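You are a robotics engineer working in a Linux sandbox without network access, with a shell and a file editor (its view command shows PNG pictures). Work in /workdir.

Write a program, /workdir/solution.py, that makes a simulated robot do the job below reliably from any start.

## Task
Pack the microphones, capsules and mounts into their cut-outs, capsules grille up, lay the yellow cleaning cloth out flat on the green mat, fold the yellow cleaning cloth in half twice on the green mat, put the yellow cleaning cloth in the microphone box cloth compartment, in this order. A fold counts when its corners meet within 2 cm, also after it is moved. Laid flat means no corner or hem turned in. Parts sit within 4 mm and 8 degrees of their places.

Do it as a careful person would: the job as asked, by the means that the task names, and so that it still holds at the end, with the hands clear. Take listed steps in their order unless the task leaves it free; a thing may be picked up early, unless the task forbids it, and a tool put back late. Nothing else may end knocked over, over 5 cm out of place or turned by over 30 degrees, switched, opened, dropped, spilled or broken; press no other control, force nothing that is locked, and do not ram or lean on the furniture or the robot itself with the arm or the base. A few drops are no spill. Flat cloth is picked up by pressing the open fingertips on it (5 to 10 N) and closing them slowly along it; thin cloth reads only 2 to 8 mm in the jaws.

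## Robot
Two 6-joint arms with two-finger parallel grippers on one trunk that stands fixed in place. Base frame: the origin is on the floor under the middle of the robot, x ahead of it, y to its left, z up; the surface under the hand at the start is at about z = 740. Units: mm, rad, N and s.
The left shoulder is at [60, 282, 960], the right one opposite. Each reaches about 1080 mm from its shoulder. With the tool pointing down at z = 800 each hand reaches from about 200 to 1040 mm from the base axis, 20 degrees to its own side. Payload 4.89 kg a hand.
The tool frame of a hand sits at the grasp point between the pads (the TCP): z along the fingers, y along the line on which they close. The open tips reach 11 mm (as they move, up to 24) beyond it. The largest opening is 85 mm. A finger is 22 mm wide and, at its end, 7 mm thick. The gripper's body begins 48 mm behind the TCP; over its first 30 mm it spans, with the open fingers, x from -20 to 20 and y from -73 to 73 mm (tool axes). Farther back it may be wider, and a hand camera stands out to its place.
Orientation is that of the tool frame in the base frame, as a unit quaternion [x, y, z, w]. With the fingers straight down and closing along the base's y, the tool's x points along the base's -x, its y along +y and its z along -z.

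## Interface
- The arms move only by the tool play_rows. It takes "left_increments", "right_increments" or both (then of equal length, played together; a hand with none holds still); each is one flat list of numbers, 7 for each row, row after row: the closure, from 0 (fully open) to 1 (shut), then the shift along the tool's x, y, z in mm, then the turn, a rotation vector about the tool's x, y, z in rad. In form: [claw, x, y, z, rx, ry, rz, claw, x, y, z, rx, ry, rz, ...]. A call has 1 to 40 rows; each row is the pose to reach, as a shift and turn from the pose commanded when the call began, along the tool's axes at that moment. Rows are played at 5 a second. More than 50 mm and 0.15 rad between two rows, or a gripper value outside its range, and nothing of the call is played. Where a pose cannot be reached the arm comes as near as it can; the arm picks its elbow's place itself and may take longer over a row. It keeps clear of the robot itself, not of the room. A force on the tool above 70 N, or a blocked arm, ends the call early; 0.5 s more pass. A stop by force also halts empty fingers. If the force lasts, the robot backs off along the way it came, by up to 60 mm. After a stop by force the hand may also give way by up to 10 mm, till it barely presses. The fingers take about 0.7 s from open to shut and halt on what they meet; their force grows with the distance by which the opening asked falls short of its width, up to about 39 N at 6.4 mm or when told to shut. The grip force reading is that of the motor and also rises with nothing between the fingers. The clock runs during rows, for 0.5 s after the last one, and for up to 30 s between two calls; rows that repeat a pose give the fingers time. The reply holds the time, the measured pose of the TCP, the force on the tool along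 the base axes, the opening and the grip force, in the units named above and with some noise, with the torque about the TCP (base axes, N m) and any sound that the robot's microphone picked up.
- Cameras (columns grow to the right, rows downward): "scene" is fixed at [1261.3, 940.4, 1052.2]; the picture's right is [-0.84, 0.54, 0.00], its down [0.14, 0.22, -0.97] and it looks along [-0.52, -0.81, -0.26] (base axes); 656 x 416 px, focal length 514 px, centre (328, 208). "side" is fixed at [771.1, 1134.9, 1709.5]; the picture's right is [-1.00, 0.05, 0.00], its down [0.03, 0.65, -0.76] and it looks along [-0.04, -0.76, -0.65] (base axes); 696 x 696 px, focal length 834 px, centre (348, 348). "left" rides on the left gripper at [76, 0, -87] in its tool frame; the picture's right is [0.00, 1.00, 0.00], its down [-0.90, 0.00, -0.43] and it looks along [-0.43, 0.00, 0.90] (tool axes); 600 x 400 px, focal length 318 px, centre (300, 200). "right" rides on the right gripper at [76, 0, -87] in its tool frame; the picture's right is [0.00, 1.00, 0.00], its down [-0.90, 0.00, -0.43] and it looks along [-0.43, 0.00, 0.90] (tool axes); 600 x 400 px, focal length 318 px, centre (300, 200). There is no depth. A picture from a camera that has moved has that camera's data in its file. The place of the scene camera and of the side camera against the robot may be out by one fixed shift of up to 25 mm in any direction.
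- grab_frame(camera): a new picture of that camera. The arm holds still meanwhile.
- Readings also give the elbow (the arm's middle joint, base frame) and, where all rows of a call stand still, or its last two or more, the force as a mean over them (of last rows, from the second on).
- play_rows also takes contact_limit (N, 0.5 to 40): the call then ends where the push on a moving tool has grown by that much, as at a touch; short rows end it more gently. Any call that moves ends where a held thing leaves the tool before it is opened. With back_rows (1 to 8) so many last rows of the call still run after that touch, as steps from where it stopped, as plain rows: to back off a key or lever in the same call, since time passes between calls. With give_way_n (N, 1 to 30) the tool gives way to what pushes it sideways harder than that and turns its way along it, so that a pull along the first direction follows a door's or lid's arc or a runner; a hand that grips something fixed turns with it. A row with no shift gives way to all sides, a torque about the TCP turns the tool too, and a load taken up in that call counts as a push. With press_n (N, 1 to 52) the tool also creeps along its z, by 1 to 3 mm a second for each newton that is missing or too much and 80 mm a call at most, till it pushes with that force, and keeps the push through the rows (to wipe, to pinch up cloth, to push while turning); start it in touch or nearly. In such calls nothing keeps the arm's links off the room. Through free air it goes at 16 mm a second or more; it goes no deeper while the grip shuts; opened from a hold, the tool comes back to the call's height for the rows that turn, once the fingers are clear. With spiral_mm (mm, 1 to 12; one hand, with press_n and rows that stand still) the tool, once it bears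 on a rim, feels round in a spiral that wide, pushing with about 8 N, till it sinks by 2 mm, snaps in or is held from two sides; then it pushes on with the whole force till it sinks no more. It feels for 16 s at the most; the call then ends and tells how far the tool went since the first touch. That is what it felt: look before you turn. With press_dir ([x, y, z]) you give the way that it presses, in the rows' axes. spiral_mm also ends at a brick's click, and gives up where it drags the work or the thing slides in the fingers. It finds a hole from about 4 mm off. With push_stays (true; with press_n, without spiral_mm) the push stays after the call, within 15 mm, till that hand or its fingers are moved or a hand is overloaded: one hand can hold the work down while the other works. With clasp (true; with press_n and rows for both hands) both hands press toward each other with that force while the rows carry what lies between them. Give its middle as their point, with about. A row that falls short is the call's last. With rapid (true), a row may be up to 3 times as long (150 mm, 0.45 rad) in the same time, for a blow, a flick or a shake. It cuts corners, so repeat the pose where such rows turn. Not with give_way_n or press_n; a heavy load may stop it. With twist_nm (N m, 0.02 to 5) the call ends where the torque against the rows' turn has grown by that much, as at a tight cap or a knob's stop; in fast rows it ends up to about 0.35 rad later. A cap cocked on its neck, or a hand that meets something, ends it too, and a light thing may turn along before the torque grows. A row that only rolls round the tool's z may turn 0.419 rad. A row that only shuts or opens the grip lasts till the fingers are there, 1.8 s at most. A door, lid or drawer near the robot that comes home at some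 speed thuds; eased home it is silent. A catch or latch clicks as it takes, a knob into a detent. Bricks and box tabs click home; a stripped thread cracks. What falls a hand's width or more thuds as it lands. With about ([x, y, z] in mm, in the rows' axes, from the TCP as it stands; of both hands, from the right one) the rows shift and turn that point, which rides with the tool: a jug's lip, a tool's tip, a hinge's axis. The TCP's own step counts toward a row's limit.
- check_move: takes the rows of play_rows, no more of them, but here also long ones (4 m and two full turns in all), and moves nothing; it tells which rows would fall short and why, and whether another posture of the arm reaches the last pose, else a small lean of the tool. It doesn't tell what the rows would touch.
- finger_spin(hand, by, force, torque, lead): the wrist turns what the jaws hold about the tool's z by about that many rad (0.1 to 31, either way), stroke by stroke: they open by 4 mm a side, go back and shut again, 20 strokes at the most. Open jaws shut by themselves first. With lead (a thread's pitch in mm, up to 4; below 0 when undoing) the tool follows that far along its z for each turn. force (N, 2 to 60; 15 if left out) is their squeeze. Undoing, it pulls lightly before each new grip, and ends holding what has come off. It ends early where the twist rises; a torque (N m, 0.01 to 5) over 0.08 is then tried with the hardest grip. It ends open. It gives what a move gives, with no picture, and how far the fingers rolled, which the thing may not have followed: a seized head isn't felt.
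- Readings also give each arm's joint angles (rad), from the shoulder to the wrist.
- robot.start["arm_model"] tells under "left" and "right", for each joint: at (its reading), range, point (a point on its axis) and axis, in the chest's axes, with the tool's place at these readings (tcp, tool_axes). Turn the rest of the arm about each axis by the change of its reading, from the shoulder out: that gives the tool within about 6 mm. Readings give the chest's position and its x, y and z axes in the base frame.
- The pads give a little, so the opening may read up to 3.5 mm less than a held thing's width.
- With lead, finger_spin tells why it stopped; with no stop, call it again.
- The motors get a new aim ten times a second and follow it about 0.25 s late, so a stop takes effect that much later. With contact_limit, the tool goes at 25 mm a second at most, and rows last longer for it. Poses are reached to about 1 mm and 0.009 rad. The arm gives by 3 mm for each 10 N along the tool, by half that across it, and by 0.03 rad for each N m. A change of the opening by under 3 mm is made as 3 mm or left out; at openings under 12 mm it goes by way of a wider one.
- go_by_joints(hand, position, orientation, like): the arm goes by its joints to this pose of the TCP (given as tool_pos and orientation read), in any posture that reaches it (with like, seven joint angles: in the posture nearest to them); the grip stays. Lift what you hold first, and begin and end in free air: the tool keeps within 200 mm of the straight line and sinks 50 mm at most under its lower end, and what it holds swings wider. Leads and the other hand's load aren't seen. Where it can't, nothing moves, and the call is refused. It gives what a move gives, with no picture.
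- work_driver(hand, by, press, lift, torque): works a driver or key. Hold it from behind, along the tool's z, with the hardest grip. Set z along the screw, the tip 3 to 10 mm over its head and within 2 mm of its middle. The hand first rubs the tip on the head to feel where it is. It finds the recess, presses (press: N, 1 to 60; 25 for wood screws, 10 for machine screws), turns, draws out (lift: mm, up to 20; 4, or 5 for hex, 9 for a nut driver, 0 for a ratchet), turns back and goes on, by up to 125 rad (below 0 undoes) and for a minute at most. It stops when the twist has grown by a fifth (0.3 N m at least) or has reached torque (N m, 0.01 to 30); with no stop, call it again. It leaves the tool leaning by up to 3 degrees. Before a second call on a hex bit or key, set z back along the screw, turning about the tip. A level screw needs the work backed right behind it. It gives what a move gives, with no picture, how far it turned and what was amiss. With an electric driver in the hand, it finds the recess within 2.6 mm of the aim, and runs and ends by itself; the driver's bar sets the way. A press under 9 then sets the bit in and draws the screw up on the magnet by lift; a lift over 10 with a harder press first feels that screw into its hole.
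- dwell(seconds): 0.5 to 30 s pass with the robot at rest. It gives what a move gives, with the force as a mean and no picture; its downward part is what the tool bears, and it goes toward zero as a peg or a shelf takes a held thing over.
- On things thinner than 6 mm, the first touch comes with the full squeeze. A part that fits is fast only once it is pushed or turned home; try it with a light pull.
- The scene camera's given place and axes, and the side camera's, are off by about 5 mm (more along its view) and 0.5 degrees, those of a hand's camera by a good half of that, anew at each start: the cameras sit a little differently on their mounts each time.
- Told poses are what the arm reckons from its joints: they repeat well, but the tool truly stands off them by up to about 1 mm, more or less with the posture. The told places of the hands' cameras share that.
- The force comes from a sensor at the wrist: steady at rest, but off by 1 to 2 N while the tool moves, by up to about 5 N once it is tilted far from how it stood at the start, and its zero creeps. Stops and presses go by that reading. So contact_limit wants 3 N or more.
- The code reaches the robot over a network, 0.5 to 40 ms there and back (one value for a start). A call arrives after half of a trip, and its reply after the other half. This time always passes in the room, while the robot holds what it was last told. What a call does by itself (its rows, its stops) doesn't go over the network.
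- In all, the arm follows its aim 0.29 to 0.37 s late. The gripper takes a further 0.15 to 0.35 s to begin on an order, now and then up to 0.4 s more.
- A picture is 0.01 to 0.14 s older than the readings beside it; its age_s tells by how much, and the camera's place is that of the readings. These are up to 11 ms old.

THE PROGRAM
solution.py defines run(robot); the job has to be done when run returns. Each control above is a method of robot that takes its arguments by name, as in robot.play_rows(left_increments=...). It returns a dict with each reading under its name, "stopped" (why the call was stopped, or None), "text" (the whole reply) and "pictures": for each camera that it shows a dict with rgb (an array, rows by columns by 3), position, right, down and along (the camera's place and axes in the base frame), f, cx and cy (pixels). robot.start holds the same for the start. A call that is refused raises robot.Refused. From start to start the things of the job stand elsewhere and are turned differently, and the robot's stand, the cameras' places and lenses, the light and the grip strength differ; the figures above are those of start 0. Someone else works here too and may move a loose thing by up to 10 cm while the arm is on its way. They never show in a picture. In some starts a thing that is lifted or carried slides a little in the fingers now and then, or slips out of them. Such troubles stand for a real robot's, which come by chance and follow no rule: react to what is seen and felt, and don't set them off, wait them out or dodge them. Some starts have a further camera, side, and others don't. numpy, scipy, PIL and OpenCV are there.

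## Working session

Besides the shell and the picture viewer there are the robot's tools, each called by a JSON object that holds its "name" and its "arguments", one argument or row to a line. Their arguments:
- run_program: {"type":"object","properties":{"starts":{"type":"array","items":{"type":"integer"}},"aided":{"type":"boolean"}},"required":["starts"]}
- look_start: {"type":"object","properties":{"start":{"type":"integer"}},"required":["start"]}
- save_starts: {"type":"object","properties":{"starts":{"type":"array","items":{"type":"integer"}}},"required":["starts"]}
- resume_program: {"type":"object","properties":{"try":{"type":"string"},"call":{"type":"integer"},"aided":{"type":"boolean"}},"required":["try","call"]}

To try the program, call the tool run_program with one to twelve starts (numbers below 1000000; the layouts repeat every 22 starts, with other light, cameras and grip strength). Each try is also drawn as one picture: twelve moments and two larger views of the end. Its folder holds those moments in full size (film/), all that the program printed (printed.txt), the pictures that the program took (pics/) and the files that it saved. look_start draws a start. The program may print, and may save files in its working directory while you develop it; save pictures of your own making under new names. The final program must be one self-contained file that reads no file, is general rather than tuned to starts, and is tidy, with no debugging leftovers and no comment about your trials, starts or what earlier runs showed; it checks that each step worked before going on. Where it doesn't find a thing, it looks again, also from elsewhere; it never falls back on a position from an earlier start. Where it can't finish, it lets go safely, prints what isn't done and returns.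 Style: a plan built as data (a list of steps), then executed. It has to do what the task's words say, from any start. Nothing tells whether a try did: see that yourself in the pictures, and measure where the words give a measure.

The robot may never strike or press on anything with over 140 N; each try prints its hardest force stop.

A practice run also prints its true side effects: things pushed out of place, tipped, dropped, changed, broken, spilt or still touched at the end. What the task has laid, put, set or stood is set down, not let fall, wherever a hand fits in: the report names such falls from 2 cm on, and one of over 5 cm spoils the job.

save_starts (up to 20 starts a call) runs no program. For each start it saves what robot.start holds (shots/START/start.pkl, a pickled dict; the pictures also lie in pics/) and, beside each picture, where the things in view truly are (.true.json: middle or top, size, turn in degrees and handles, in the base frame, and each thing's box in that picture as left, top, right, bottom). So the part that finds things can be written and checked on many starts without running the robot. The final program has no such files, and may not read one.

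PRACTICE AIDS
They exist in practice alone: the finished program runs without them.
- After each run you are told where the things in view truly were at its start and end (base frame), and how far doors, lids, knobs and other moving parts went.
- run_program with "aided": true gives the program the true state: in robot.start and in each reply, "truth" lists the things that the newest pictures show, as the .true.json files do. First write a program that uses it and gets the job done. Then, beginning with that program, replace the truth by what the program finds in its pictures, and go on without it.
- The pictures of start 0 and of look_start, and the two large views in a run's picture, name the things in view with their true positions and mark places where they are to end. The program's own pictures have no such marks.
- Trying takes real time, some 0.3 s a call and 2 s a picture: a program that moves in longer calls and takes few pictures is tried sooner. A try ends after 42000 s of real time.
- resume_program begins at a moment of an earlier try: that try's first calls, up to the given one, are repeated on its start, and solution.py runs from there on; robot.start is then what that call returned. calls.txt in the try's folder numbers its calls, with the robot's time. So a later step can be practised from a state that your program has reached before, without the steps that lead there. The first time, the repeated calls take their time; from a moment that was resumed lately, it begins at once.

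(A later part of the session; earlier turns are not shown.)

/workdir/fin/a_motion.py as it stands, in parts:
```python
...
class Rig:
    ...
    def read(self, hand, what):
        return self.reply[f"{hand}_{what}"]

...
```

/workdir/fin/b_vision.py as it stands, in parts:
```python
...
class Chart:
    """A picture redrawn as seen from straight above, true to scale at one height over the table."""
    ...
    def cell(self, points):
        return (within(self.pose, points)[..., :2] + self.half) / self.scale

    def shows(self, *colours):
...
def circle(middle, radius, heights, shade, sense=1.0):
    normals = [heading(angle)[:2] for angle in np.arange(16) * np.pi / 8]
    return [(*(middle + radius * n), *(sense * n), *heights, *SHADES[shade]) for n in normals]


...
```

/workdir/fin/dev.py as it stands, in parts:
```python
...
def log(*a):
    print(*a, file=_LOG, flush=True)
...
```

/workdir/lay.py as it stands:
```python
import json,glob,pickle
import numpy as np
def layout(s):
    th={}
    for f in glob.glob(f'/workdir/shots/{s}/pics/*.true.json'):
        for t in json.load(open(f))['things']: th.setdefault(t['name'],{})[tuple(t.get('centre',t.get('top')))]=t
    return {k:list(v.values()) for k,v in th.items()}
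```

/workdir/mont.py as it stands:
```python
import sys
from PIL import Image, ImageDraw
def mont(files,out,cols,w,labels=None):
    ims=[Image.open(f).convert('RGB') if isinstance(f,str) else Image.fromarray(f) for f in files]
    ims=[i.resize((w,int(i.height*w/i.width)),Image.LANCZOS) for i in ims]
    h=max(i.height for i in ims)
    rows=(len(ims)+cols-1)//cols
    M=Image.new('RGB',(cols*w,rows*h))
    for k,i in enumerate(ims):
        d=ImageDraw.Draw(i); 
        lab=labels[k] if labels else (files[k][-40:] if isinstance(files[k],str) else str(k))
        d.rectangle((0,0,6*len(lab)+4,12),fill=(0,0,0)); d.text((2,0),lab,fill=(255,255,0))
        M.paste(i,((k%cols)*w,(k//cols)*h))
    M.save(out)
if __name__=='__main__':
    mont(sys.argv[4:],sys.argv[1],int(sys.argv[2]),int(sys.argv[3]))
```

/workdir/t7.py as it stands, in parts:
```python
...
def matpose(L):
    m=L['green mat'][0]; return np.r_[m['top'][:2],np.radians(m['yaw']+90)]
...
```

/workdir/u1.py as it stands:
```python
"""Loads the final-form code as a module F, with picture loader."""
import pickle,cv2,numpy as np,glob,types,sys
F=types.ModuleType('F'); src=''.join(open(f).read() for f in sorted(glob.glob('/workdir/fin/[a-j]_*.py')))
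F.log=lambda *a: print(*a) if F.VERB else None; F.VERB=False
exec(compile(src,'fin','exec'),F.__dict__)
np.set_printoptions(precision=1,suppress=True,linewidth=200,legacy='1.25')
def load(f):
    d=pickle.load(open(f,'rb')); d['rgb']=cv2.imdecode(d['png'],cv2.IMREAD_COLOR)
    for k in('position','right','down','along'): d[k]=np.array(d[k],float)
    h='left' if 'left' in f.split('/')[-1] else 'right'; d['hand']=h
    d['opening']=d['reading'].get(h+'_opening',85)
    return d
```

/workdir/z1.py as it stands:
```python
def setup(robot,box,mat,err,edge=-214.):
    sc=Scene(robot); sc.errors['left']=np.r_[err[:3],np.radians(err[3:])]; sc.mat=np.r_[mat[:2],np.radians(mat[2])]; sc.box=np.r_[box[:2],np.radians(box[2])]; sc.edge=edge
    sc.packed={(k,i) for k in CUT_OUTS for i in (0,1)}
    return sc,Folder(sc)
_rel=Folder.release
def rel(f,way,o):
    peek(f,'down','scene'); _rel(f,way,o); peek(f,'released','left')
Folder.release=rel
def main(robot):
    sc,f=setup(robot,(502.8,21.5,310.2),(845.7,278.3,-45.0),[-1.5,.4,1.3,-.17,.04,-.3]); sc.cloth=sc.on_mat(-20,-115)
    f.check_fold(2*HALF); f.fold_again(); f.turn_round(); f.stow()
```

{"name": "resume_program", "arguments": {
  "try": "045_start2283",
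  "call": 200,
  "aided": true
}}

```text
start 2283: the program ran to its end; ended at 550 s after 51 calls; force stops 0; side effects: none; picture: runs/046_start2283/film.png
truly, at the start (base frame, mm): microphone box middle [646.0, 187.0, 754.0], turned -50.0 degrees; pencil microphone middle [675.0, 245.0, 758.0], turned 44.0 degrees; microphone capsule middle [740.0, 165.0, 762.0], turned 130.0 degrees; swivel mount middle [616.0, 234.0, 764.0], turned 36.0 degrees; pencil microphone middle [722.0, 275.0, 758.0], turned 37.0 degrees; microphone capsule middle [785.0, 203.0, 762.0], turned 130.0 degrees; swivel mount middle [671.0, 169.0, 764.0], turned 43.0 degrees; yellow cleaning cloth middle [1027.0, 601.0, 758.0], its own corners [[1016.0, 486.0, 741.0], [1027.0, 575.0, 741.0], [1042.0, 712.0, 745.0], [973.0, 564.0, 741.0]], 27% lying open; green mat top [845.0, 279.0, 740.0], turned -135.0 degrees; microphone box cloth compartment top [694.0, 228.0, 748.0], turned -50.0 degrees; red jack lead middle [592.0, -211.0, 743.0]; blue jack lead middle [543.0, -260.0, 743.0]; red jack plug middle [687.0, -279.0, 747.0], turned -135.0 degrees; red jack plug middle [661.0, -305.0, 747.0], turned -135.0 degrees; blue jack plug middle [637.0, -329.0, 747.0], turned -135.0 degrees; blue jack plug middle [612.0, -354.0, 747.0], turned -135.0 degrees
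truly, at the end (base frame, mm): microphone box middle [502.0, 21.0, 754.0], turned -50.0 degrees; pencil microphone middle [374.0, -27.0, 758.0], turned -140.0 degrees; microphone capsule middle [433.0, -96.0, 762.0], turned 129.0 degrees; swivel mount middle [506.0, -95.0, 764.0], turned -50.0 degrees; pencil microphone middle [412.0, 5.0, 759.0], turned 40.0 degrees; microphone capsule middle [472.0, -65.0, 762.0], turned 128.0 degrees; swivel mount middle [460.0, -134.0, 764.0], turned -50.0 degrees; yellow cleaning cloth middle [559.0, 64.0, 751.0], its own corners [[566.0, 162.0, 756.0], [560.0, 159.0, 757.0], [570.0, 164.0, 763.0], [560.0, 151.0, 767.0]], 27% lying open; green mat top [845.0, 279.0, 740.0], turned -135.0 degrees; microphone box cloth compartment top [550.0, 62.0, 748.0], turned -50.0 degrees; red jack lead middle [592.0, -211.0, 743.0]; blue jack lead middle [543.0, -260.0, 743.0]; blue jack plug middle [612.0, -354.0, 747.0], turned -135.0 degrees; blue jack plug middle [637.0, -329.0, 747.0], turned -135.0 degrees; red jack plug middle [661.0, -305.0, 747.0], turned -135.0 degrees; red jack plug middle [687.0, -279.0, 747.0], turned -135.0 degrees
```

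```bash
cd /workdir; grep -v "^  #" runs/046_start2283/log.txt | cut -c1-300; ls runs/046_start2283
```

```text
STAGE {'name': 'fold1', 'pic': 1, 't': 440.4, 'true': [[130.0, -43.0, 7.0], [116.0, -42.0, 9.0], [-169.0, -42.0, 4.0], [-164.0, -47.0, 1.0]], 'open': 0.5, 'top': 9.0, 'spread': 298.0, 'spread3': 298.0, 'area': 0.521, 'quad': [[-169.0, -190.0], [131.0, -189.0], [128.0, -41.0], [-170.0, -41.0]], 'gaps
MEASURED [ 3.2 -0.9  1.3 -0.4] [0.4, 1.7, -1.6, 0.7]
SLIDE [69.5 -0.5] -0.1
POSES [0.22, 0.15]
STAGE {'name': 'fold1', 'pic': 2, 't': 460.1, 'true': [[62.0, -43.0, 7.0], [49.0, -42.0, 9.0], [-236.0, -42.0, -3.0], [-223.0, -48.0, -13.0]], 'open': 0.49, 'top': 9.0, 'spread': 298.0, 'spread3': 299.0, 'area': 0.511, 'quad': [[-233.0, -189.0], [63.0, -189.0], [60.0, -40.0], [-233.0, -42.0]], 'gaps
SLIDE [1.4 0.2] -0.2
POSES [0.34, 0.5]
EDGE [(1.9, 20.3), (1.9, 20.4)]
PEEK gripped 3 [[62.0, -43.0, 7.0], [49.0, -42.0, 9.0], [-233.0, -42.0, 19.0], [-221.0, -49.0, 8.0]] sp 295.0 [[-220.0, -54.0, 7.0], [-221.0, -177.0, 7.0]] [1.9, 1.9]
PEEK laid 4 [[62.0, -43.0, 7.0], [49.0, -42.0, 9.0], [-82.0, -42.0, 140.0], [-83.0, -48.0, 124.0]] sp 196.0 [[-83.0, -53.0, 123.0], [-80.0, -177.0, 125.0]] [1.9, 1.9]
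DRIFT 0.58 [array([-0.1, -3.7]), array([-6.2, -3.7])]
PEEK gripped 6 [[62.0, -43.0, 7.0], [49.0, -42.0, 9.0], [-82.0, -42.0, 140.0], [-83.0, -48.0, 124.0]] sp 196.0 [[-83.0, -53.0, 123.0], [-80.0, -177.0, 125.0]] [1.9, 1.9]
PEEK laid 7 [[65.0, -43.0, 2.0], [52.0, -42.0, 4.0], [51.0, -45.0, 27.0], [43.0, -51.0, 14.0]] sp 29.0 [[42.0, -56.0, 12.0], [34.0, -180.0, 13.0]] [1.9, 1.9]
PEEK down 8 [[65.0, -43.0, 2.0], [52.0, -42.0, 4.0], [51.0, -45.0, 27.0], [43.0, -51.0, 14.0]] sp 29.0 [[42.0, -56.0, 12.0], [34.0, -180.0, 13.0]] [1.9, 1.9]
PEEK released 9 [[61.0, -44.0, 1.0], [49.0, -42.0, 2.0], [64.0, -47.0, 5.0], [46.0, -52.0, 11.0]] sp 20.0 [[65.0, -56.0, 77.0], [58.0, -181.0, 79.0]] [16.0, 16.0]
STAGE {'name': 'fold2', 'pic': 10, 't': 486.7, 'true': [[61.0, -44.0, 1.0], [49.0, -42.0, 2.0], [64.0, -47.0, 5.0], [46.0, -52.0, 11.0]], 'open': 0.26, 'top': 22.0, 'spread': 18.0, 'spread3': 20.0, 'area': 0.259, 'quad': [[-92.0, -183.0], [56.0, -192.0], [62.0, -44.0], [-86.0, -35.0]], 'gaps': [1.1,
MEASURED [ 0.3 -0.5 -0.4 -1. ] [1.1, 3.0, -0.2, 1.6]
POSES [0.12]
STAGE {'name': 'fold2', 'pic': 11, 't': 502.2, 'true': [[-173.0, -28.0, 1.0], [-174.0, -40.0, 1.0], [-170.0, -25.0, 4.0], [-164.0, -42.0, 11.0]], 'open': 0.27, 'top': 22.0, 'spread': 18.0, 'spread3': 19.0, 'area': 0.258, 'quad': [[-172.0, -176.0], [-26.0, -175.0], [-23.0, -26.0], [-172.0, -28.0]], '
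MEASURED [-2.2  0.   0.5 -0.5] [2.3, 0.6, 2.3, 0.6]
SLIDE [74.1 14.1] -0.6
POSES [0.22, 0.15]
STAGE {'name': 'fold2', 'pic': 12, 't': 519.3, 'true': [[-227.0, -42.0, -27.0], [-236.0, -54.0, -22.0], [-239.0, -40.0, -13.0], [-239.0, -55.0, -5.0]], 'open': 0.25, 'top': 12.0, 'spread': 17.0, 'spread3': 28.0, 'area': 0.241, 'quad': [[-236.0, -190.0], [-97.0, -189.0], [-98.0, -39.0], [-236.0, -44.
SLIDE [1.3 0.5] -1.2
track [-0.2 -1.3] 0.16 0.72
POSES [0.27, 0.21]
STOW -5 180 -0.5
EDGE [(3.2, 23.3), (3.2, 28.6)]
PEEK gripped 14 [[-227.0, -44.0, 15.0], [-237.0, -58.0, 23.0], [-236.0, -43.0, 24.0], [-236.0, -61.0, 24.0]] sp 21.0 [[-220.0, -58.0, 7.0], [-219.0, -176.0, 7.0]] [3.2, 3.2]
PEEK laid 15 [[-96.0, -280.0, 31.0], [-104.0, -293.0, 42.0], [-101.0, -279.0, 43.0], [-101.0, -296.0, 43.0]] sp 20.0 [[-91.0, -294.0, 22.0], [-101.0, -411.0, 22.0]] [3.2, 3.2]
PEEK down 16 [[-96.0, -280.0, 31.0], [-104.0, -293.0, 42.0], [-101.0, -279.0, 43.0], [-101.0, -296.0, 43.0]] sp 20.0 [[-91.0, -294.0, 22.0], [-101.0, -411.0, 22.0]] [3.2, 3.2]
PEEK released 17 [[-116.0, -280.0, 16.0], [-118.0, -286.0, 17.0], [-114.0, -276.0, 23.0], [-112.0, -292.0, 27.0]] sp 17.0 [[-105.0, -293.0, 91.0], [-115.0, -410.0, 91.0]] [36.5, 36.5]
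track [-0.1 -0.2] -0.06 0.73
STOWED [153.5 147.4] -16.6 0.96
STAGE {'name': 'stowed', 'pic': 18, 't': 550.2, 'true': [[-116.0, -280.0, 16.0], [-118.0, -286.0, 17.0], [-114.0, -276.0, 23.0], [-112.0, -292.0, 27.0]], 'open': 0.27, 'top': 27.0, 'spread': 16.0, 'spread3': 17.0}
calls.txt
film
film.png
log.txt
p001_left.pkl
p002_left.pkl
p003_left.pkl
p004_left.pkl
p005_left.pkl
p006_left.pkl
p007_left.pkl
p008_scene.pkl
p009_left.pkl
p010_left.pkl
p011_left.pkl
p012_left.pkl
p013_left.pkl
p014_left.pkl
p015_left.pkl
p016_scene.pkl
p017_left.pkl
p018_left.pkl
pics
printed.txt
solution.py
```

View /workdir/runs/046_start2283/film.png

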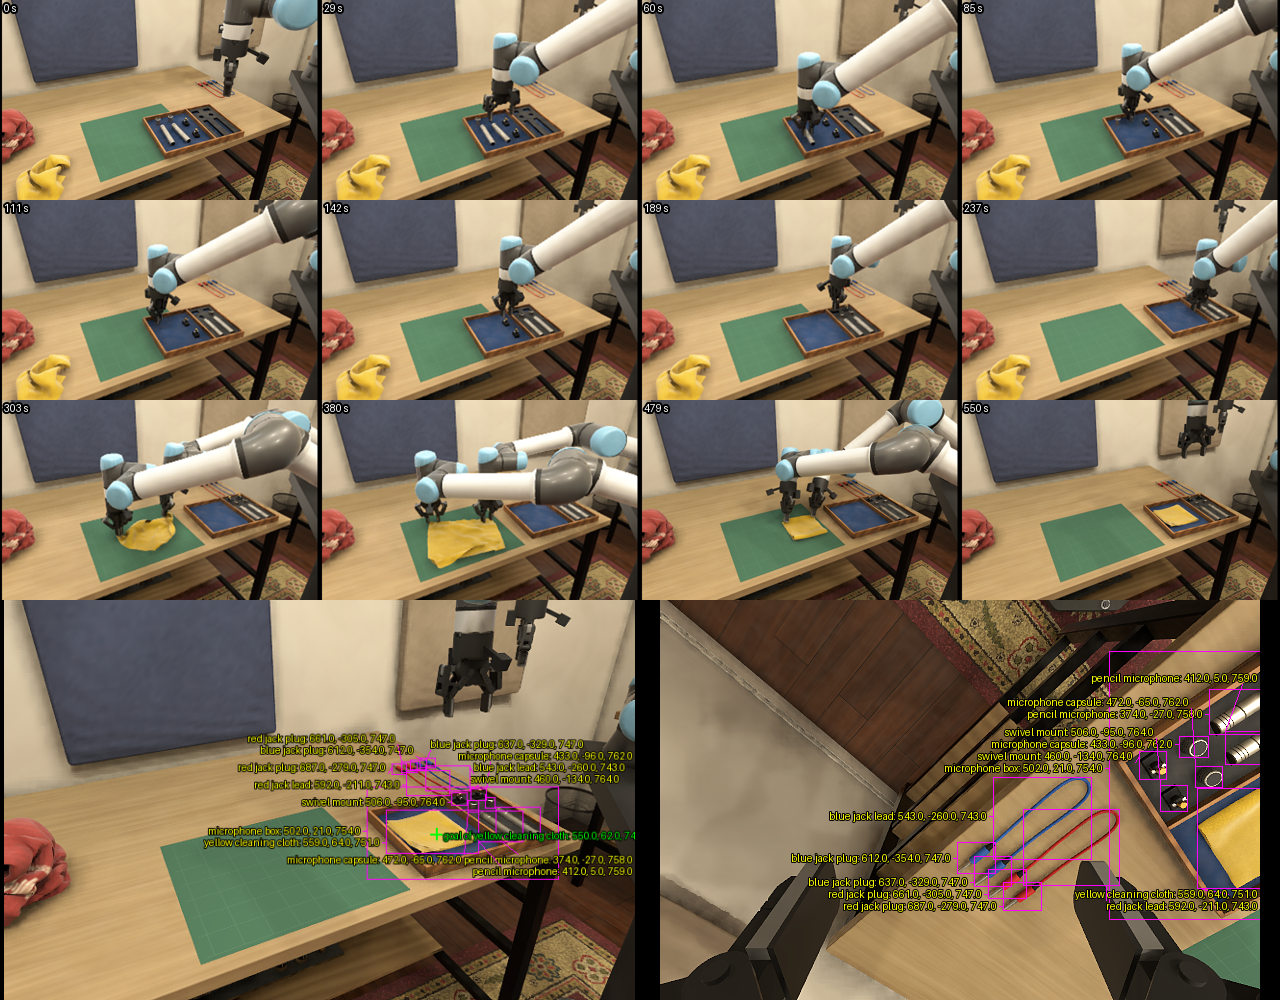

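```bash
cd /workdir; cat > w1.py <<'E'
"""montage of raw pics: w1.py RUNDIR cols k..."""
from u1 import *
d=sys.argv[1]; cols=int(sys.argv[2]); ims=[]
for k in sys.argv[3:]:
    f=glob.glob(f'{d}/p{int(k):03d}_*.pkl')[0]; p=load(f); im=cv2.resize(p['rgb'][...,::-1],(600,400)).copy(); cv2.putText(im,k,(5,20),0,.7,(255,255,255),2); ims.append(im)
while len(ims)%cols: ims.append(0*ims[0])
cv2.imwrite('v/a.jpg',np.vstack([np.hstack(ims[i:i+cols]) for i in range(0,len(ims),cols)]),[1,88])
E
python3 w1.py runs/046_start2283 3 3 5 7 9 10 11 12 14 15 17 18 16
```

```text
(no output)
```

View /workdir/v/a.jpg

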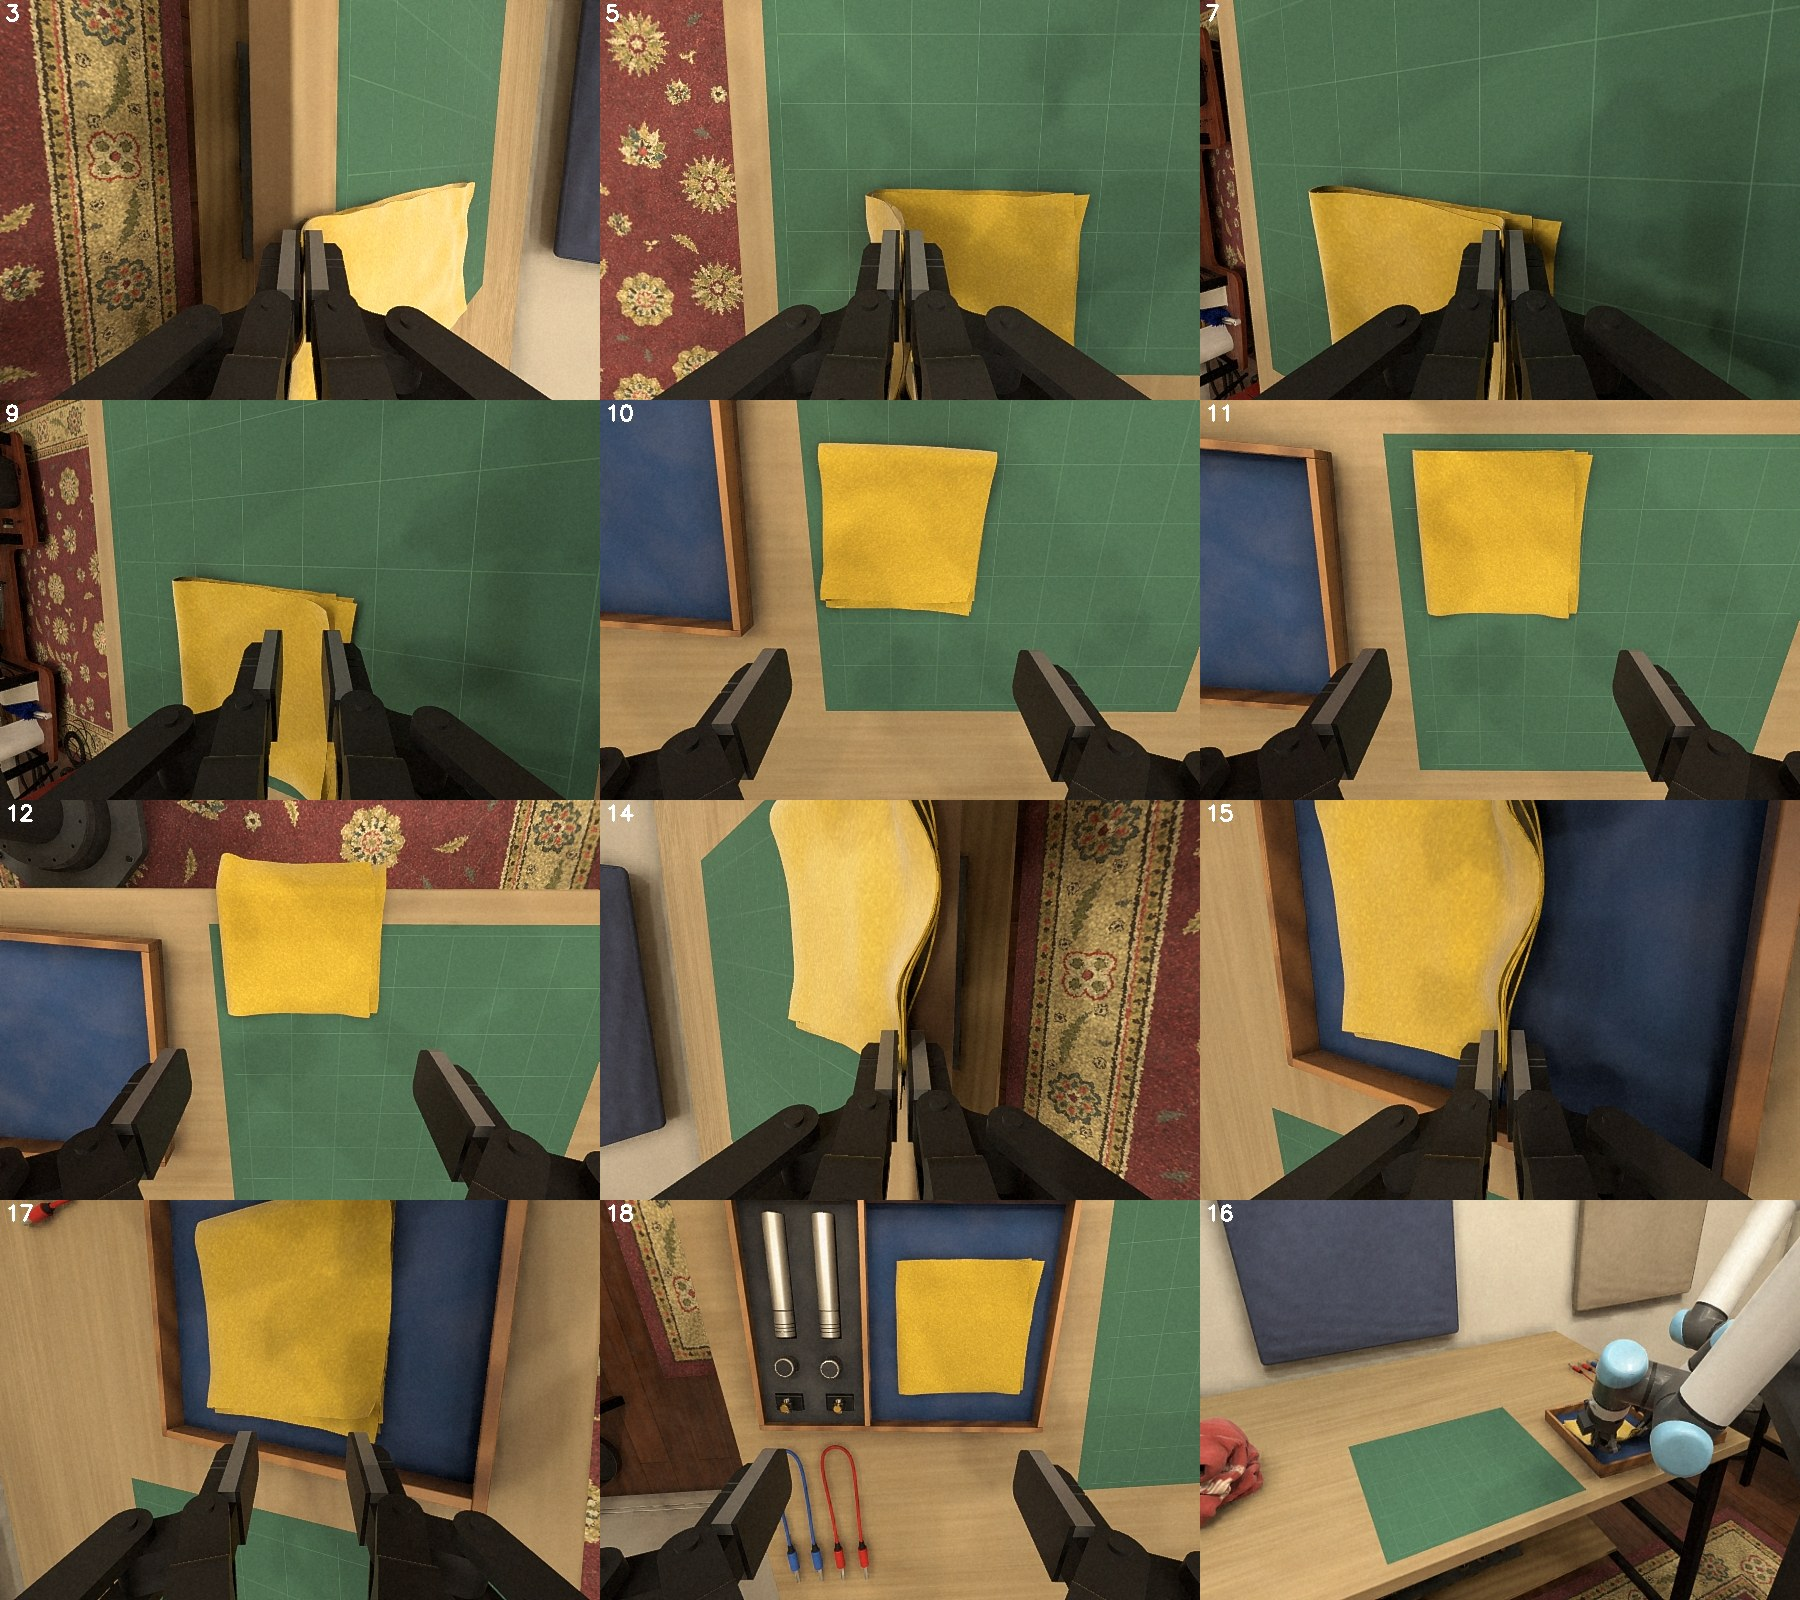

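```bash
cd /workdir
cat > w2.py <<'E'
import sys,glob,re,ast,numpy as np
np.set_printoptions(precision=0,suppress=True,linewidth=220,legacy='1.25')
for run in sys.argv[1:]:
  for d in sorted(glob.glob(f'/workdir/runs/{run}_*')):
    L=open(d+'/log.txt').read().split('\n'); last=None
    for i,l in enumerate(L):
        if l.startswith('STAGE'): last=eval(l[6:],{'np':np})
        if l.startswith('STEP fold the cloth in half') or l.startswith('STEP fold it in'):
            c=np.array(last['true']); q=np.array(last['quad'])
            if 'the cloth' in l:
                order=[np.linalg.norm(c[:,:2]-p,axis=1).argmin() for p in q]; c=c[order]
                print(d[-4:],'p%d'%last['pic'],'FLAT true sides',np.linalg.norm(c[:,:2]-np.roll(c[:,:2],-1,0),axis=1),'z',c[:,2],'seen',np.linalg.norm(q-np.roll(q,-1,0),axis=1),'gaps',np.array(last['gaps']),'off',np.linalg.norm(c[:,:2]-q,axis=1),'A',last['area'],last['open'],last['top'])
                nxt=next((eval(m[6:],{'np':np}) for m in L[i:] if m.startswith('STAGE')),None)
                if nxt and nxt['name']=='fold1':
                    t=np.array(nxt['true'])[order]; print('       fold1 near R-L',t[0]-t[3],'far R-L',t[1]-t[2],'z',t[:,2],next((m for m in L[i:] if m.startswith('MEASURED')),''))
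            else:
                out=[]
                for m in L[i:]:
                    if m.startswith('STEP put') or m.startswith('FAILED'): break
                    if m.startswith('STAGE'): s=eval(m[6:],{'np':np}); out.append((s['name'],np.array(s['true'])[order]))
                    if m.startswith('PEEK'): out.append((m.split()[1],np.array(ast.literal_eval(m[m.index('[['):m.index(']]')+2]))[order]))
                print('       far:',*[f'{n[:5]} {c[1]}' for n,c in out]); 
                if out and out[-1][0]=='fold2': c=out[-1][1]; print('       fold2',*(c-[*c[1,:2],0]),'sp',np.linalg.norm(c[:,None]-c,axis=2).max().round())
E
python3 w2.py 045 039
```

```text
2267 p59 FLAT true sides [292. 290. 290. 292.] z [5. 1. 6. 4.] seen [299. 297. 296. 294.] gaps [6. 0. 6. 4.] off [5. 2. 9. 2.] A 1.026 0.97 10.0
       fold1 near R-L [292. -49.   0.] far R-L [287. -42.  -5.] z [1. 1. 6. 1.] MEASURED [-2.3 -0.1 -0.2  1.4] [1.1, 11.7, 3.7, 3.9]
       far: fold1 [ 59. -51.   1.] fold1 [ 56. -49.   1.] gripp [ 56. -49.   1.] laid [ 55. -47.   6.] fold2 [ 54. -47.   2.]
       fold2 [  2. -10.   1.] [0. 0. 2.] [11. -2.  1.] [ 9. -5. 11.] sp 14.0
2269 p64 FLAT true sides [294. 292. 290. 290.] z [7. 2. 2. 1.] seen [291. 299. 294. 295.] gaps [-1.  4.  2.  5.] off [1. 8. 4. 4.] A 1.019 0.97 14.0
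       fold1 near R-L [292. -22.   0.] far R-L [291.   7.  -4.] z [1. 1. 5. 1.] MEASURED [ 1.6 -3.1  0.4  0.7] [1.7, 0.5, 2.4, 3.1]
       far: fold1 [ 54. -39.   1.] gripp [ 52. -39.   1.] laid [ 55. -39.   5.] fold2 [ 56. -39.   2.]
       fold2 [  3. -32.   1.] [0. 0. 2.] [ 6. -5.  2.] [-7. -5.  4.] sp 32.0
2274 p58 FLAT true sides [291. 289. 290. 288.] z [8. 1. 6. 1.] seen [290. 296. 295. 299.] gaps [2. 3. 4. 8.] off [7. 2. 5. 6.] A 1.019 0.97 12.0
       fold1 near R-L [294.  -2.   0.] far R-L [290.   2.  -9.] z [ 1.  1. 10.  1.] MEASURED [ 4.4 -1.4  3.9 -0.2] [1.9, 1.0, 5.2, 4.1]
       far: fold1 [ 59. -45.   1.] gripp [ 59. -45.   1.] laid [ 64. -45.   4.] fold2 [ 62. -45.   1.]
       fold2 [ 2. -3.  1.] [0. 0. 1.] [1. 1. 4.] [-4.  0. 11.] sp 12.0
2275 p50 FLAT true sides [290. 261. 292. 292.] z [1. 8. 1. 1.] seen [294. 284. 294. 303.] gaps [5. 1. 3. 8.] off [ 4.  5. 18.  8.] A 1.01 0.97 14.0
       fold1 near R-L [294.   1.   0.] far R-L [287.  -1.   9.] z [ 1. 10.  1.  1.] MEASURED [ 3.5 -1.4 -0.6  2. ] [3.3, 0.2, 1.9, 6.7]
       far: fold1 [ 55. -42.  10.] gripp [ 48. -38.   8.] laid [ 51. -39.   7.] fold2 [ 50. -38.   2.]
       fold2 [ 5. -4.  1.] [0. 0. 2.] [ 9. -3. 15.] [-1. -8. 21.] sp 21.0
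2276 p52 FLAT true sides [290. 283. 287. 289.] z [ 1.  7.  7. 13.] seen [298. 297. 290. 293.] gaps [ 5. -2.  3.  5.] off [ 7.  2. 13.  6.] A 1.017 0.97 13.0
       fold1 near R-L [293.   0.   1.] far R-L [288.   0.   1.] z [2. 8. 7. 1.] MEASURED [ 2.4 -0.1  4.9  0.7] [3.0, -0.5, 4.2, 4.2]
       far: fold1 [ 58. -45.   8.] fold1 [ 58. -45.   8.] fold1 [ 52. -44.   9.] gripp [ 42. -50.   8.] laid [ 47. -52.   5.] fold2 [ 47. -52.   4.]
       fold2 [2. 0. 2.] [0. 0. 4.] [19. -7.  3.] [ 6. -6. 13.] sp 20.0
2277 p53 FLAT true sides [294. 287. 288. 290.] z [3. 1. 1. 1.] seen [298. 295. 287. 299.] gaps [ 6.  5. -1.  6.] off [7. 6. 4. 4.] A 1.02 0.98 8.0
       fold1 near R-L [284.  -5.   0.] far R-L [290.  -3.  -7.] z [1. 1. 8. 1.] MEASURED [ 3.7 -1.4  0.9 -0.4] [3.1, 1.0, 4.9, -0.3]
       far: fold1 [ 57. -46.   1.] gripp [ 57. -46.   1.] laid [ 62. -47.   3.] fold2 [ 60. -47.   1.]
       fold2 [ 3. -2.  1.] [0. 0. 1.] [5. 2. 1.] [-6.  1.  6.] sp 12.0
2282 p58 FLAT true sides [294. 286. 283. 291.] z [1. 1. 9. 5.] seen [302. 296. 294. 298.] gaps [7. 3. 5. 6.] off [ 6.  3. 10.  7.] A 1.038 0.99 9.0
       fold1 near R-L [291.   6.  -1.] far R-L [288.   7. -11.] z [ 1.  2. 13.  2.] MEASURED [1.6 1.5 2.7 2.4] [2.9, 2.1, 2.5, 7.8]
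       far: fold1 [ 61. -44.   2.] gripp [ 61. -44.   2.] laid [ 59. -44.   5.] fold2 [ 59. -44.   2.]
       fold2 [-3. -2.  1.] [0. 0. 2.] [-5. -4.  4.] [-3. -5. 11.] sp 11.0
2283 p47 FLAT true sides [294. 279. 288. 291.] z [4. 1. 2. 9.] seen [291. 297. 294. 298.] gaps [3. 5. 2. 8.] off [ 2. 14.  4.  9.] A 1.018 0.96 10.0
       fold1 near R-L [294.   4.   6.] far R-L [285.  -1.   5.] z [7. 9. 4. 1.] MEASURED [ 2.8 -1.   1.8  0.5] [0.3, 1.1, -0.7, 2.0]
       far: fold1 [ 48. -42.   9.] gripp [ 48. -42.   9.] laid [ 50. -41.   4.] fold2 [ 48. -41.   2.]
       fold2 [12. -1.  1.] [0. 0. 2.] [13.  1.  5.] [-2. -5. 11.] sp 18.0
2286 p57 FLAT true sides [290. 273. 286. 294.] z [6. 1. 1. 1.] seen [299. 283. 290. 302.] gaps [5. 3. 7. 9.] off [ 6.  4. 12.  9.] A 1.009 0.96 13.0
       fold1 near R-L [294.  -1.   0.] far R-L [286.  -4.   3.] z [1. 4. 1. 1.] MEASURED [0.1 0.6 0.6 0.3] [4.6, -1.0, 5.7, 5.4]
       far: fold1 [ 58. -47.   4.] gripp [ 51. -57.   4.] laid [ 55. -59.   3.] fold2 [ 56. -58.   2.]
       fold2 [0. 1. 1.] [0. 0. 2.] [ 5. 16.  3.] [ 5. 12.  4.] sp 17.0
2286 p69 FLAT true sides [293. 283. 286. 293.] z [7. 1. 1. 1.] seen [299. 294. 286. 299.] gaps [6. 2. 2. 6.] off [ 6.  2. 11.  6.] A 1.016 0.98 10.0
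       fold1 near R-L [293.  16.   0.] far R-L [290. -17.   3.] z [1. 4. 1. 1.] MEASURED [-0.3 -6.4  5.1 11.2] [1.1, -4.9, 0.6, 10.0]
2287 p51 FLAT true sides [292. 266. 268. 294.] z [2. 1. 1. 1.] seen [298. 284. 284. 300.] gaps [8. 1. 9. 6.] off [ 7.  2. 23.  6.] A 0.993 0.95 13.0
       fold1 near R-L [294.  15.   0.] far R-L [280. -10.   0.] z [1. 1. 1. 1.] MEASURED [ 2.1 -9.6 13.1 14.5] [3.6, -5.6, 2.8, 23.3]
2200 p56 FLAT true sides [296. 283. 293. 294.] z [3. 1. 1. 3.] seen [298. 293. 298. 303.] gaps [6. 5. 5. 5.] off [9. 8. 2. 4.] A 1.039 0.99 7.0
       fold1 near R-L [298.  -2.   0.] far R-L [291.   0.   1.] z [1. 2. 1. 1.] MEASURED [ 3.2 -1.3  3.6  1.2] [1.2, 0.6, 6.0, 3.5]
       far: fold1 [ 56. -30.   2.] fold1 [ 54. -35.   2.] gripp [ 51. -36.   2.] laid [ 55. -35.   6.] fold2 [ 56. -35.   2.]
       fold2 [ 3. -3.  2.] [0. 0. 2.] [4. 0. 7.] [-1. -1.  6.] sp 6.0
2202 p46 FLAT true sides [294. 289. 286. 292.] z [1. 1. 1. 1.] seen [298. 298. 291. 299.] gaps [7. 3. 3. 6.] off [8. 8. 2. 7.] A 1.028 0.98 7.0
       fold1 near R-L [293.  -2.   0.] far R-L [290.   0.  -1.] z [1. 2. 3. 1.] MEASURED [ 2.6 -1.   2.4  0.6] [2.6, -0.0, 6.3, 0.8]
       far: fold1 [ 65. -62.   2.] fold1 [ 64. -63.   2.] fold1 [ 64. -63.   2.] fold1 [ 64. -63.   2.] fold1 [ 64. -63.   2.]
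2202 p59 FLAT true sides [291. 293. 290. 288.] z [6. 1. 1. 1.] seen [299. 297. 298. 295.] gaps [5. 3. 6. 7.] off [8. 2. 4. 6.] A 1.033 0.99 9.0
       fold1 near R-L [293.  -3.  -1.] far R-L [292.   0.  -8.] z [1. 1. 9. 2.] MEASURED [3.8 0.7 1.  1.1] [3.5, 1.0, 5.6, 1.1]
       far: fold1 [ 68. -59.   1.] fold1 [ 68. -60.   1.] fold1 [ 68. -60.   1.] fold1 [ 68. -60.   1.] fold1 [ 68. -60.   1.]
2207 p48 FLAT true sides [284. 287. 292. 291.] z [1. 2. 2. 1.] seen [287. 294. 295. 295.] gaps [ 3. -1.  5.  8.] off [3. 1. 8. 6.] A 1.009 0.96 9.0
       fold1 near R-L [291.   4.   1.] far R-L [291.  -3.  -1.] z [2. 4. 5. 1.] MEASURED [ 1.8 -0.6  2.3  1.7] [2.8, 2.1, 0.3, 5.4]
       far: fold1 [ 62. -45.   4.] gripp [ 60. -46.   4.] laid [ 61. -47.   2.] fold2 [ 59. -46.   1.]
       fold2 [-6.  0.  1.] [0. 0. 1.] [1. 2. 2.] [ 3. -3.  4.] sp 10.0
2212 p60 FLAT true sides [289. 289. 291. 294.] z [2. 1. 4. 1.] seen [297. 292. 295. 299.] gaps [5. 2. 1. 5.] off [6. 2. 3. 5.] A 1.03 0.98 9.0
2212 p61 FLAT true sides [289. 289. 291. 294.] z [2. 1. 4. 1.] seen [297. 293. 296. 299.] gaps [6. 2. 1. 5.] off [6. 2. 4. 5.] A 1.031 0.98 9.0
2212 p62 FLAT true sides [289. 289. 291. 294.] z [2. 1. 4. 1.] seen [297. 292. 295. 299.] gaps [6. 2. 1. 5.] off [6. 2. 3. 5.] A 1.03 0.98 9.0
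2212 p63 FLAT true sides [289. 289. 291. 294.] z [2. 1. 4. 1.] seen [297. 293. 296. 299.] gaps [6. 2. 2. 5.] off [6. 2. 4. 5.] A 1.031 0.98 9.0
2212 p64 FLAT true sides [289. 289. 291. 294.] z [2. 1. 4. 1.] seen [297. 292. 296. 299.] gaps [5. 2. 2. 5.] off [6. 2. 4. 5.] A 1.03 0.98 9.0
2212 p65 FLAT true sides [289. 289. 291. 294.] z [2. 1. 4. 1.] seen [297. 293. 296. 299.] gaps [6. 2. 2. 5.] off [6. 2. 4. 5.] A 1.03 0.98 9.0
2212 p66 FLAT true sides [289. 289. 291. 294.] z [2. 1. 4. 1.] seen [298. 293. 295. 300.] gaps [6. 2. 2. 4.] off [6. 3. 4. 5.] A 1.031 0.98 9.0
2214 p51 FLAT true sides [293. 277. 278. 287.] z [5. 1. 1. 1.] seen [299. 295. 292. 298.] gaps [ 8. -1.  9.  4.] off [11.  5. 18.  5.] A 1.023 0.97 11.0
       fold1 near R-L [292.   4.   0.] far R-L [286.  10.  -1.] z [1. 1. 2. 1.] MEASURED [ 2.7 -0.  -1.1 -0.9] [10.4, 1.7, 4.4, 4.6]
       far: fold1 [ 65. -34.   1.] fold1 [ 65. -34.   1.] fold1 [ 65. -34.   1.] fold1 [ 65. -34.   1.] fold1 [ 65. -34.   1.]
2218 p51 FLAT true sides [295. 286. 283. 292.] z [ 1.  1. 10.  1.] seen [299. 297. 295. 296.] gaps [6. 3. 7. 6.] off [ 5.  5. 10.  5.] A 1.034 0.99 10.0
       fold1 near R-L [296. -13.   0.] far R-L [286. -20.  -6.] z [1. 3. 9. 1.] MEASURED [-1.5 -2.6  7.3  2.7] [3.8, 12.6, 4.4, 12.6]
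2219 p55 FLAT true sides [292. 283. 288. 296.] z [ 1. 14.  1.  2.] seen [298. 296. 298. 299.] gaps [ 2. -0.  7.  5.] off [3. 7. 8. 7.] A 1.034 1.0 14.0
       fold1 near R-L [296.   2.   0.] far R-L [285.  -1.  10.] z [ 1. 17.  7.  1.] MEASURED [3.8 0.  2.6 1.1] [1.5, 0.7, 3.1, 5.2]
       far: fold1 [ 52. -46.  17.] gripp [ 51. -46.  17.] laid [ 56. -44.   8.] fold2 [ 56. -44.   8.]
       fold2 [ 7. -2.  1.] [0. 0. 8.] [ 3. -3.  8.] [-3. -2. 10.] sp 13.0
2220 p65 FLAT true sides [282. 290. 278. 293.] z [3. 2. 1. 1.] seen [293. 292. 290. 299.] gaps [7. 2. 6. 9.] off [7. 4. 6. 7.] A 1.007 0.96 14.0
       fold1 near R-L [294.  -2.  -2.] far R-L [291.   4.   5.] z [1. 8. 3. 3.] MEASURED [-2.4 -2.5  6.3  2.1] [2.7, -0.4, 3.4, 4.9]
       far: fold1 [ 77. -24.   6.] fold1 [ 68. -26.   6.] fold1 [ 57. -21.   6.] fold1 [ 54. -20.   6.] fold1 [ 54. -20.   6.]
```

```bash
cd /workdir; cat u19.py; cat u5.py; cat u4.py
```

```text
from u1 import *
from mont import mont
ims=[];labs=[]
for a in sys.argv[2:]:
  s,ks=a.split(':')
  for k in map(int,ks.split(',')):
    p=load(glob.glob(f'runs/{sys.argv[1]}_start{s}/p{k:03d}_*.pkl')[0])
    c=np.array([t for t in p['truth'] if t['name'].startswith('yellow')][0]['own_corners'],float)
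    t=[t for t in p['truth'] if t['name'].startswith('yellow')][0]
    ch=F.Chart(p,np.r_[t['centre'][:2],-np.pi/4],130,c[:,2].mean()-740,.5); im=ch.rgb; y=ch.shows('yellow'); m=np.median(im[y],0); im=np.clip((im-m)*3+m*.8,0,255).astype(np.uint8).copy()
    for q in ch.cell(c): cv2.circle(im,tuple(int(v) for v in q),2,(255,0,0),-1)
    ims.append(im); labs.append(f'{s}:{k}')
mont(ims,'v/a.jpg',3,520,labs)
"""u5.py RUN cols half scale s:p,p ... : top views round the cloth with true corners"""
from u1 import *
from lay import layout
from t7 import matpose
from mont import mont
ims=[];labs=[]; half=float(sys.argv[3]); sc=float(sys.argv[4])
for a in sys.argv[5:]:
    s,ks=a.split(':'); r=f'runs/{sys.argv[1]}_start{s}'; m=matpose(layout(int(s)%22))
    for k in map(int,ks.split(',')):
        p=load(glob.glob(f'{r}/p{k:03d}_*.pkl')[0]); p['opening']=85
        c=[t for t in p['truth'] if t['name']=='yellow cleaning cloth'][0]; cs=np.array(c['own_corners'],float)
        mid=np.array(c.get('centre') or c.get('middle'),float); z=np.median(cs[:,2])-740+1
        ch=F.Chart(p,np.r_[mid[:2],m[2]],half,z,sc); im=np.ascontiguousarray(ch.rgb.astype(np.uint8))
        for i,q in enumerate(ch.cell(cs)): cv2.circle(im,tuple(q.round().astype(int).tolist()),2,[(255,0,0),(0,0,255),(255,255,255),(0,0,0)][i],-1)
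        ims.append(np.ascontiguousarray(im.transpose(1,0,2)[::-1,::-1])); labs.append(f"{s}:{k} {c['lies_open']} z{(cs[:,2]-740).astype(int).tolist()} top{c['top_z']-740:.0f}")
mont(ims,'v/a.jpg',int(sys.argv[2]),ims[0].shape[1],labs)
"""Event table for final-form runs."""
import sys,glob,re,numpy as np
run=sys.argv[1]; ds=[f'runs/{run}_start{s}' for s in sys.argv[2:]] or sorted(glob.glob(f'runs/{run}_*'))
for d in ds:
    out=[]; t=0
    for l in open(d+'/log.txt'):
        l=l.strip(); m=re.match(r'#\d+ t=([\d.]+)',l)
        if m: t=float(m[1])
        if l.startswith('STAGE'):
            s=eval(l[6:])
            if s['name']=='look': out.append(f"[{s['pic']}:{s.get('area',0):.2f}{'/'+'.'.join(str(int(max(g,0))) for g in s['gaps']) if s.get('area',0)>.85 else ''}]")
            else: out.append(f"<{s['name']} p{s['pic']} sp{s['spread']:.0f} top{s['top']:.0f}>")
        elif l.startswith('STEP lay'): out.append(f'\n  LAY@{t:.0f}')
        elif l.startswith('SPREAD'): w=l.split(); out.append(f"S{w[1]}:{w[2]}")
        elif l.startswith(('DRAW','FETCH')): out.append(l.split()[0])
        elif l.startswith(('LOST','MEET','EDGE','SLIDE','STOW','MEASURED','Trace','lost it')): out.append(re.sub(r'\s+',' ',l)[:75])
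        elif l.startswith('FAILED'): out.append('FAIL '+l[7:22])
        elif l.startswith('PINCH') and (l.split()[1]!='0' or l.split()[2]!='1'): out.append('P'+re.sub(r"[ '{}]|eft|ight",'',l[6:]))
    print(d[14:],int(d[14:])%22,' '.join(out),f'END {t:.0f}')
```

```bash
cd /workdir; cat > w3.py <<'E'
"""w3.py cols RUN:s:p ... contrast-enhanced top views of open cloth, far side up"""
from u1 import *
from lay import layout
from t7 import matpose
from mont import mont
ims=[];labs=[]
for a in sys.argv[2:]:
    r,s,ks=a.split(':'); m=matpose(layout(int(s)%22))
    for k in map(int,ks.split(',')):
        p=load(glob.glob(f'runs/{r}_start{s}/p{k:03d}_*.pkl')[0]); p['opening']=85
        c=[t for t in p['truth'] if t['name']=='yellow cleaning cloth'][0]; cs=np.array(c['own_corners'],float)
        mid=np.array(c.get('centre') or c.get('middle'),float)
        ch=F.Chart(p,np.r_[mid[:2],m[2]],175,2,.8); im=ch.rgb; y=ch.shows('yellow'); md=np.median(im[y],0); im=np.ascontiguousarray(np.clip((im-md)*2.5+md*.8,0,255).astype(np.uint8))
        for i,q in enumerate(ch.cell(cs)): cv2.circle(im,tuple(q.round().astype(int).tolist()),2,(255,0,0),-1)
        ims.append(np.ascontiguousarray(im.transpose(1,0,2)[::-1,::-1])); labs.append(f"{s}:{k} {c['lies_open']} top{c['top_z']-740:.0f}")
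mont(ims,'v/a.jpg',int(sys.argv[1]),ims[0].shape[1],labs)
E
python3 w3.py 4 045:2267:59 045:2269:64 045:2274:58 045:2275:50 045:2276:52 045:2277:53 045:2282:58 045:2283:47 045:2286:57,69 045:2287:51 039:2214:51 039:2218:51 039:2207:48 039:2220:65 039:2200:56
```

```text
(no output)
```

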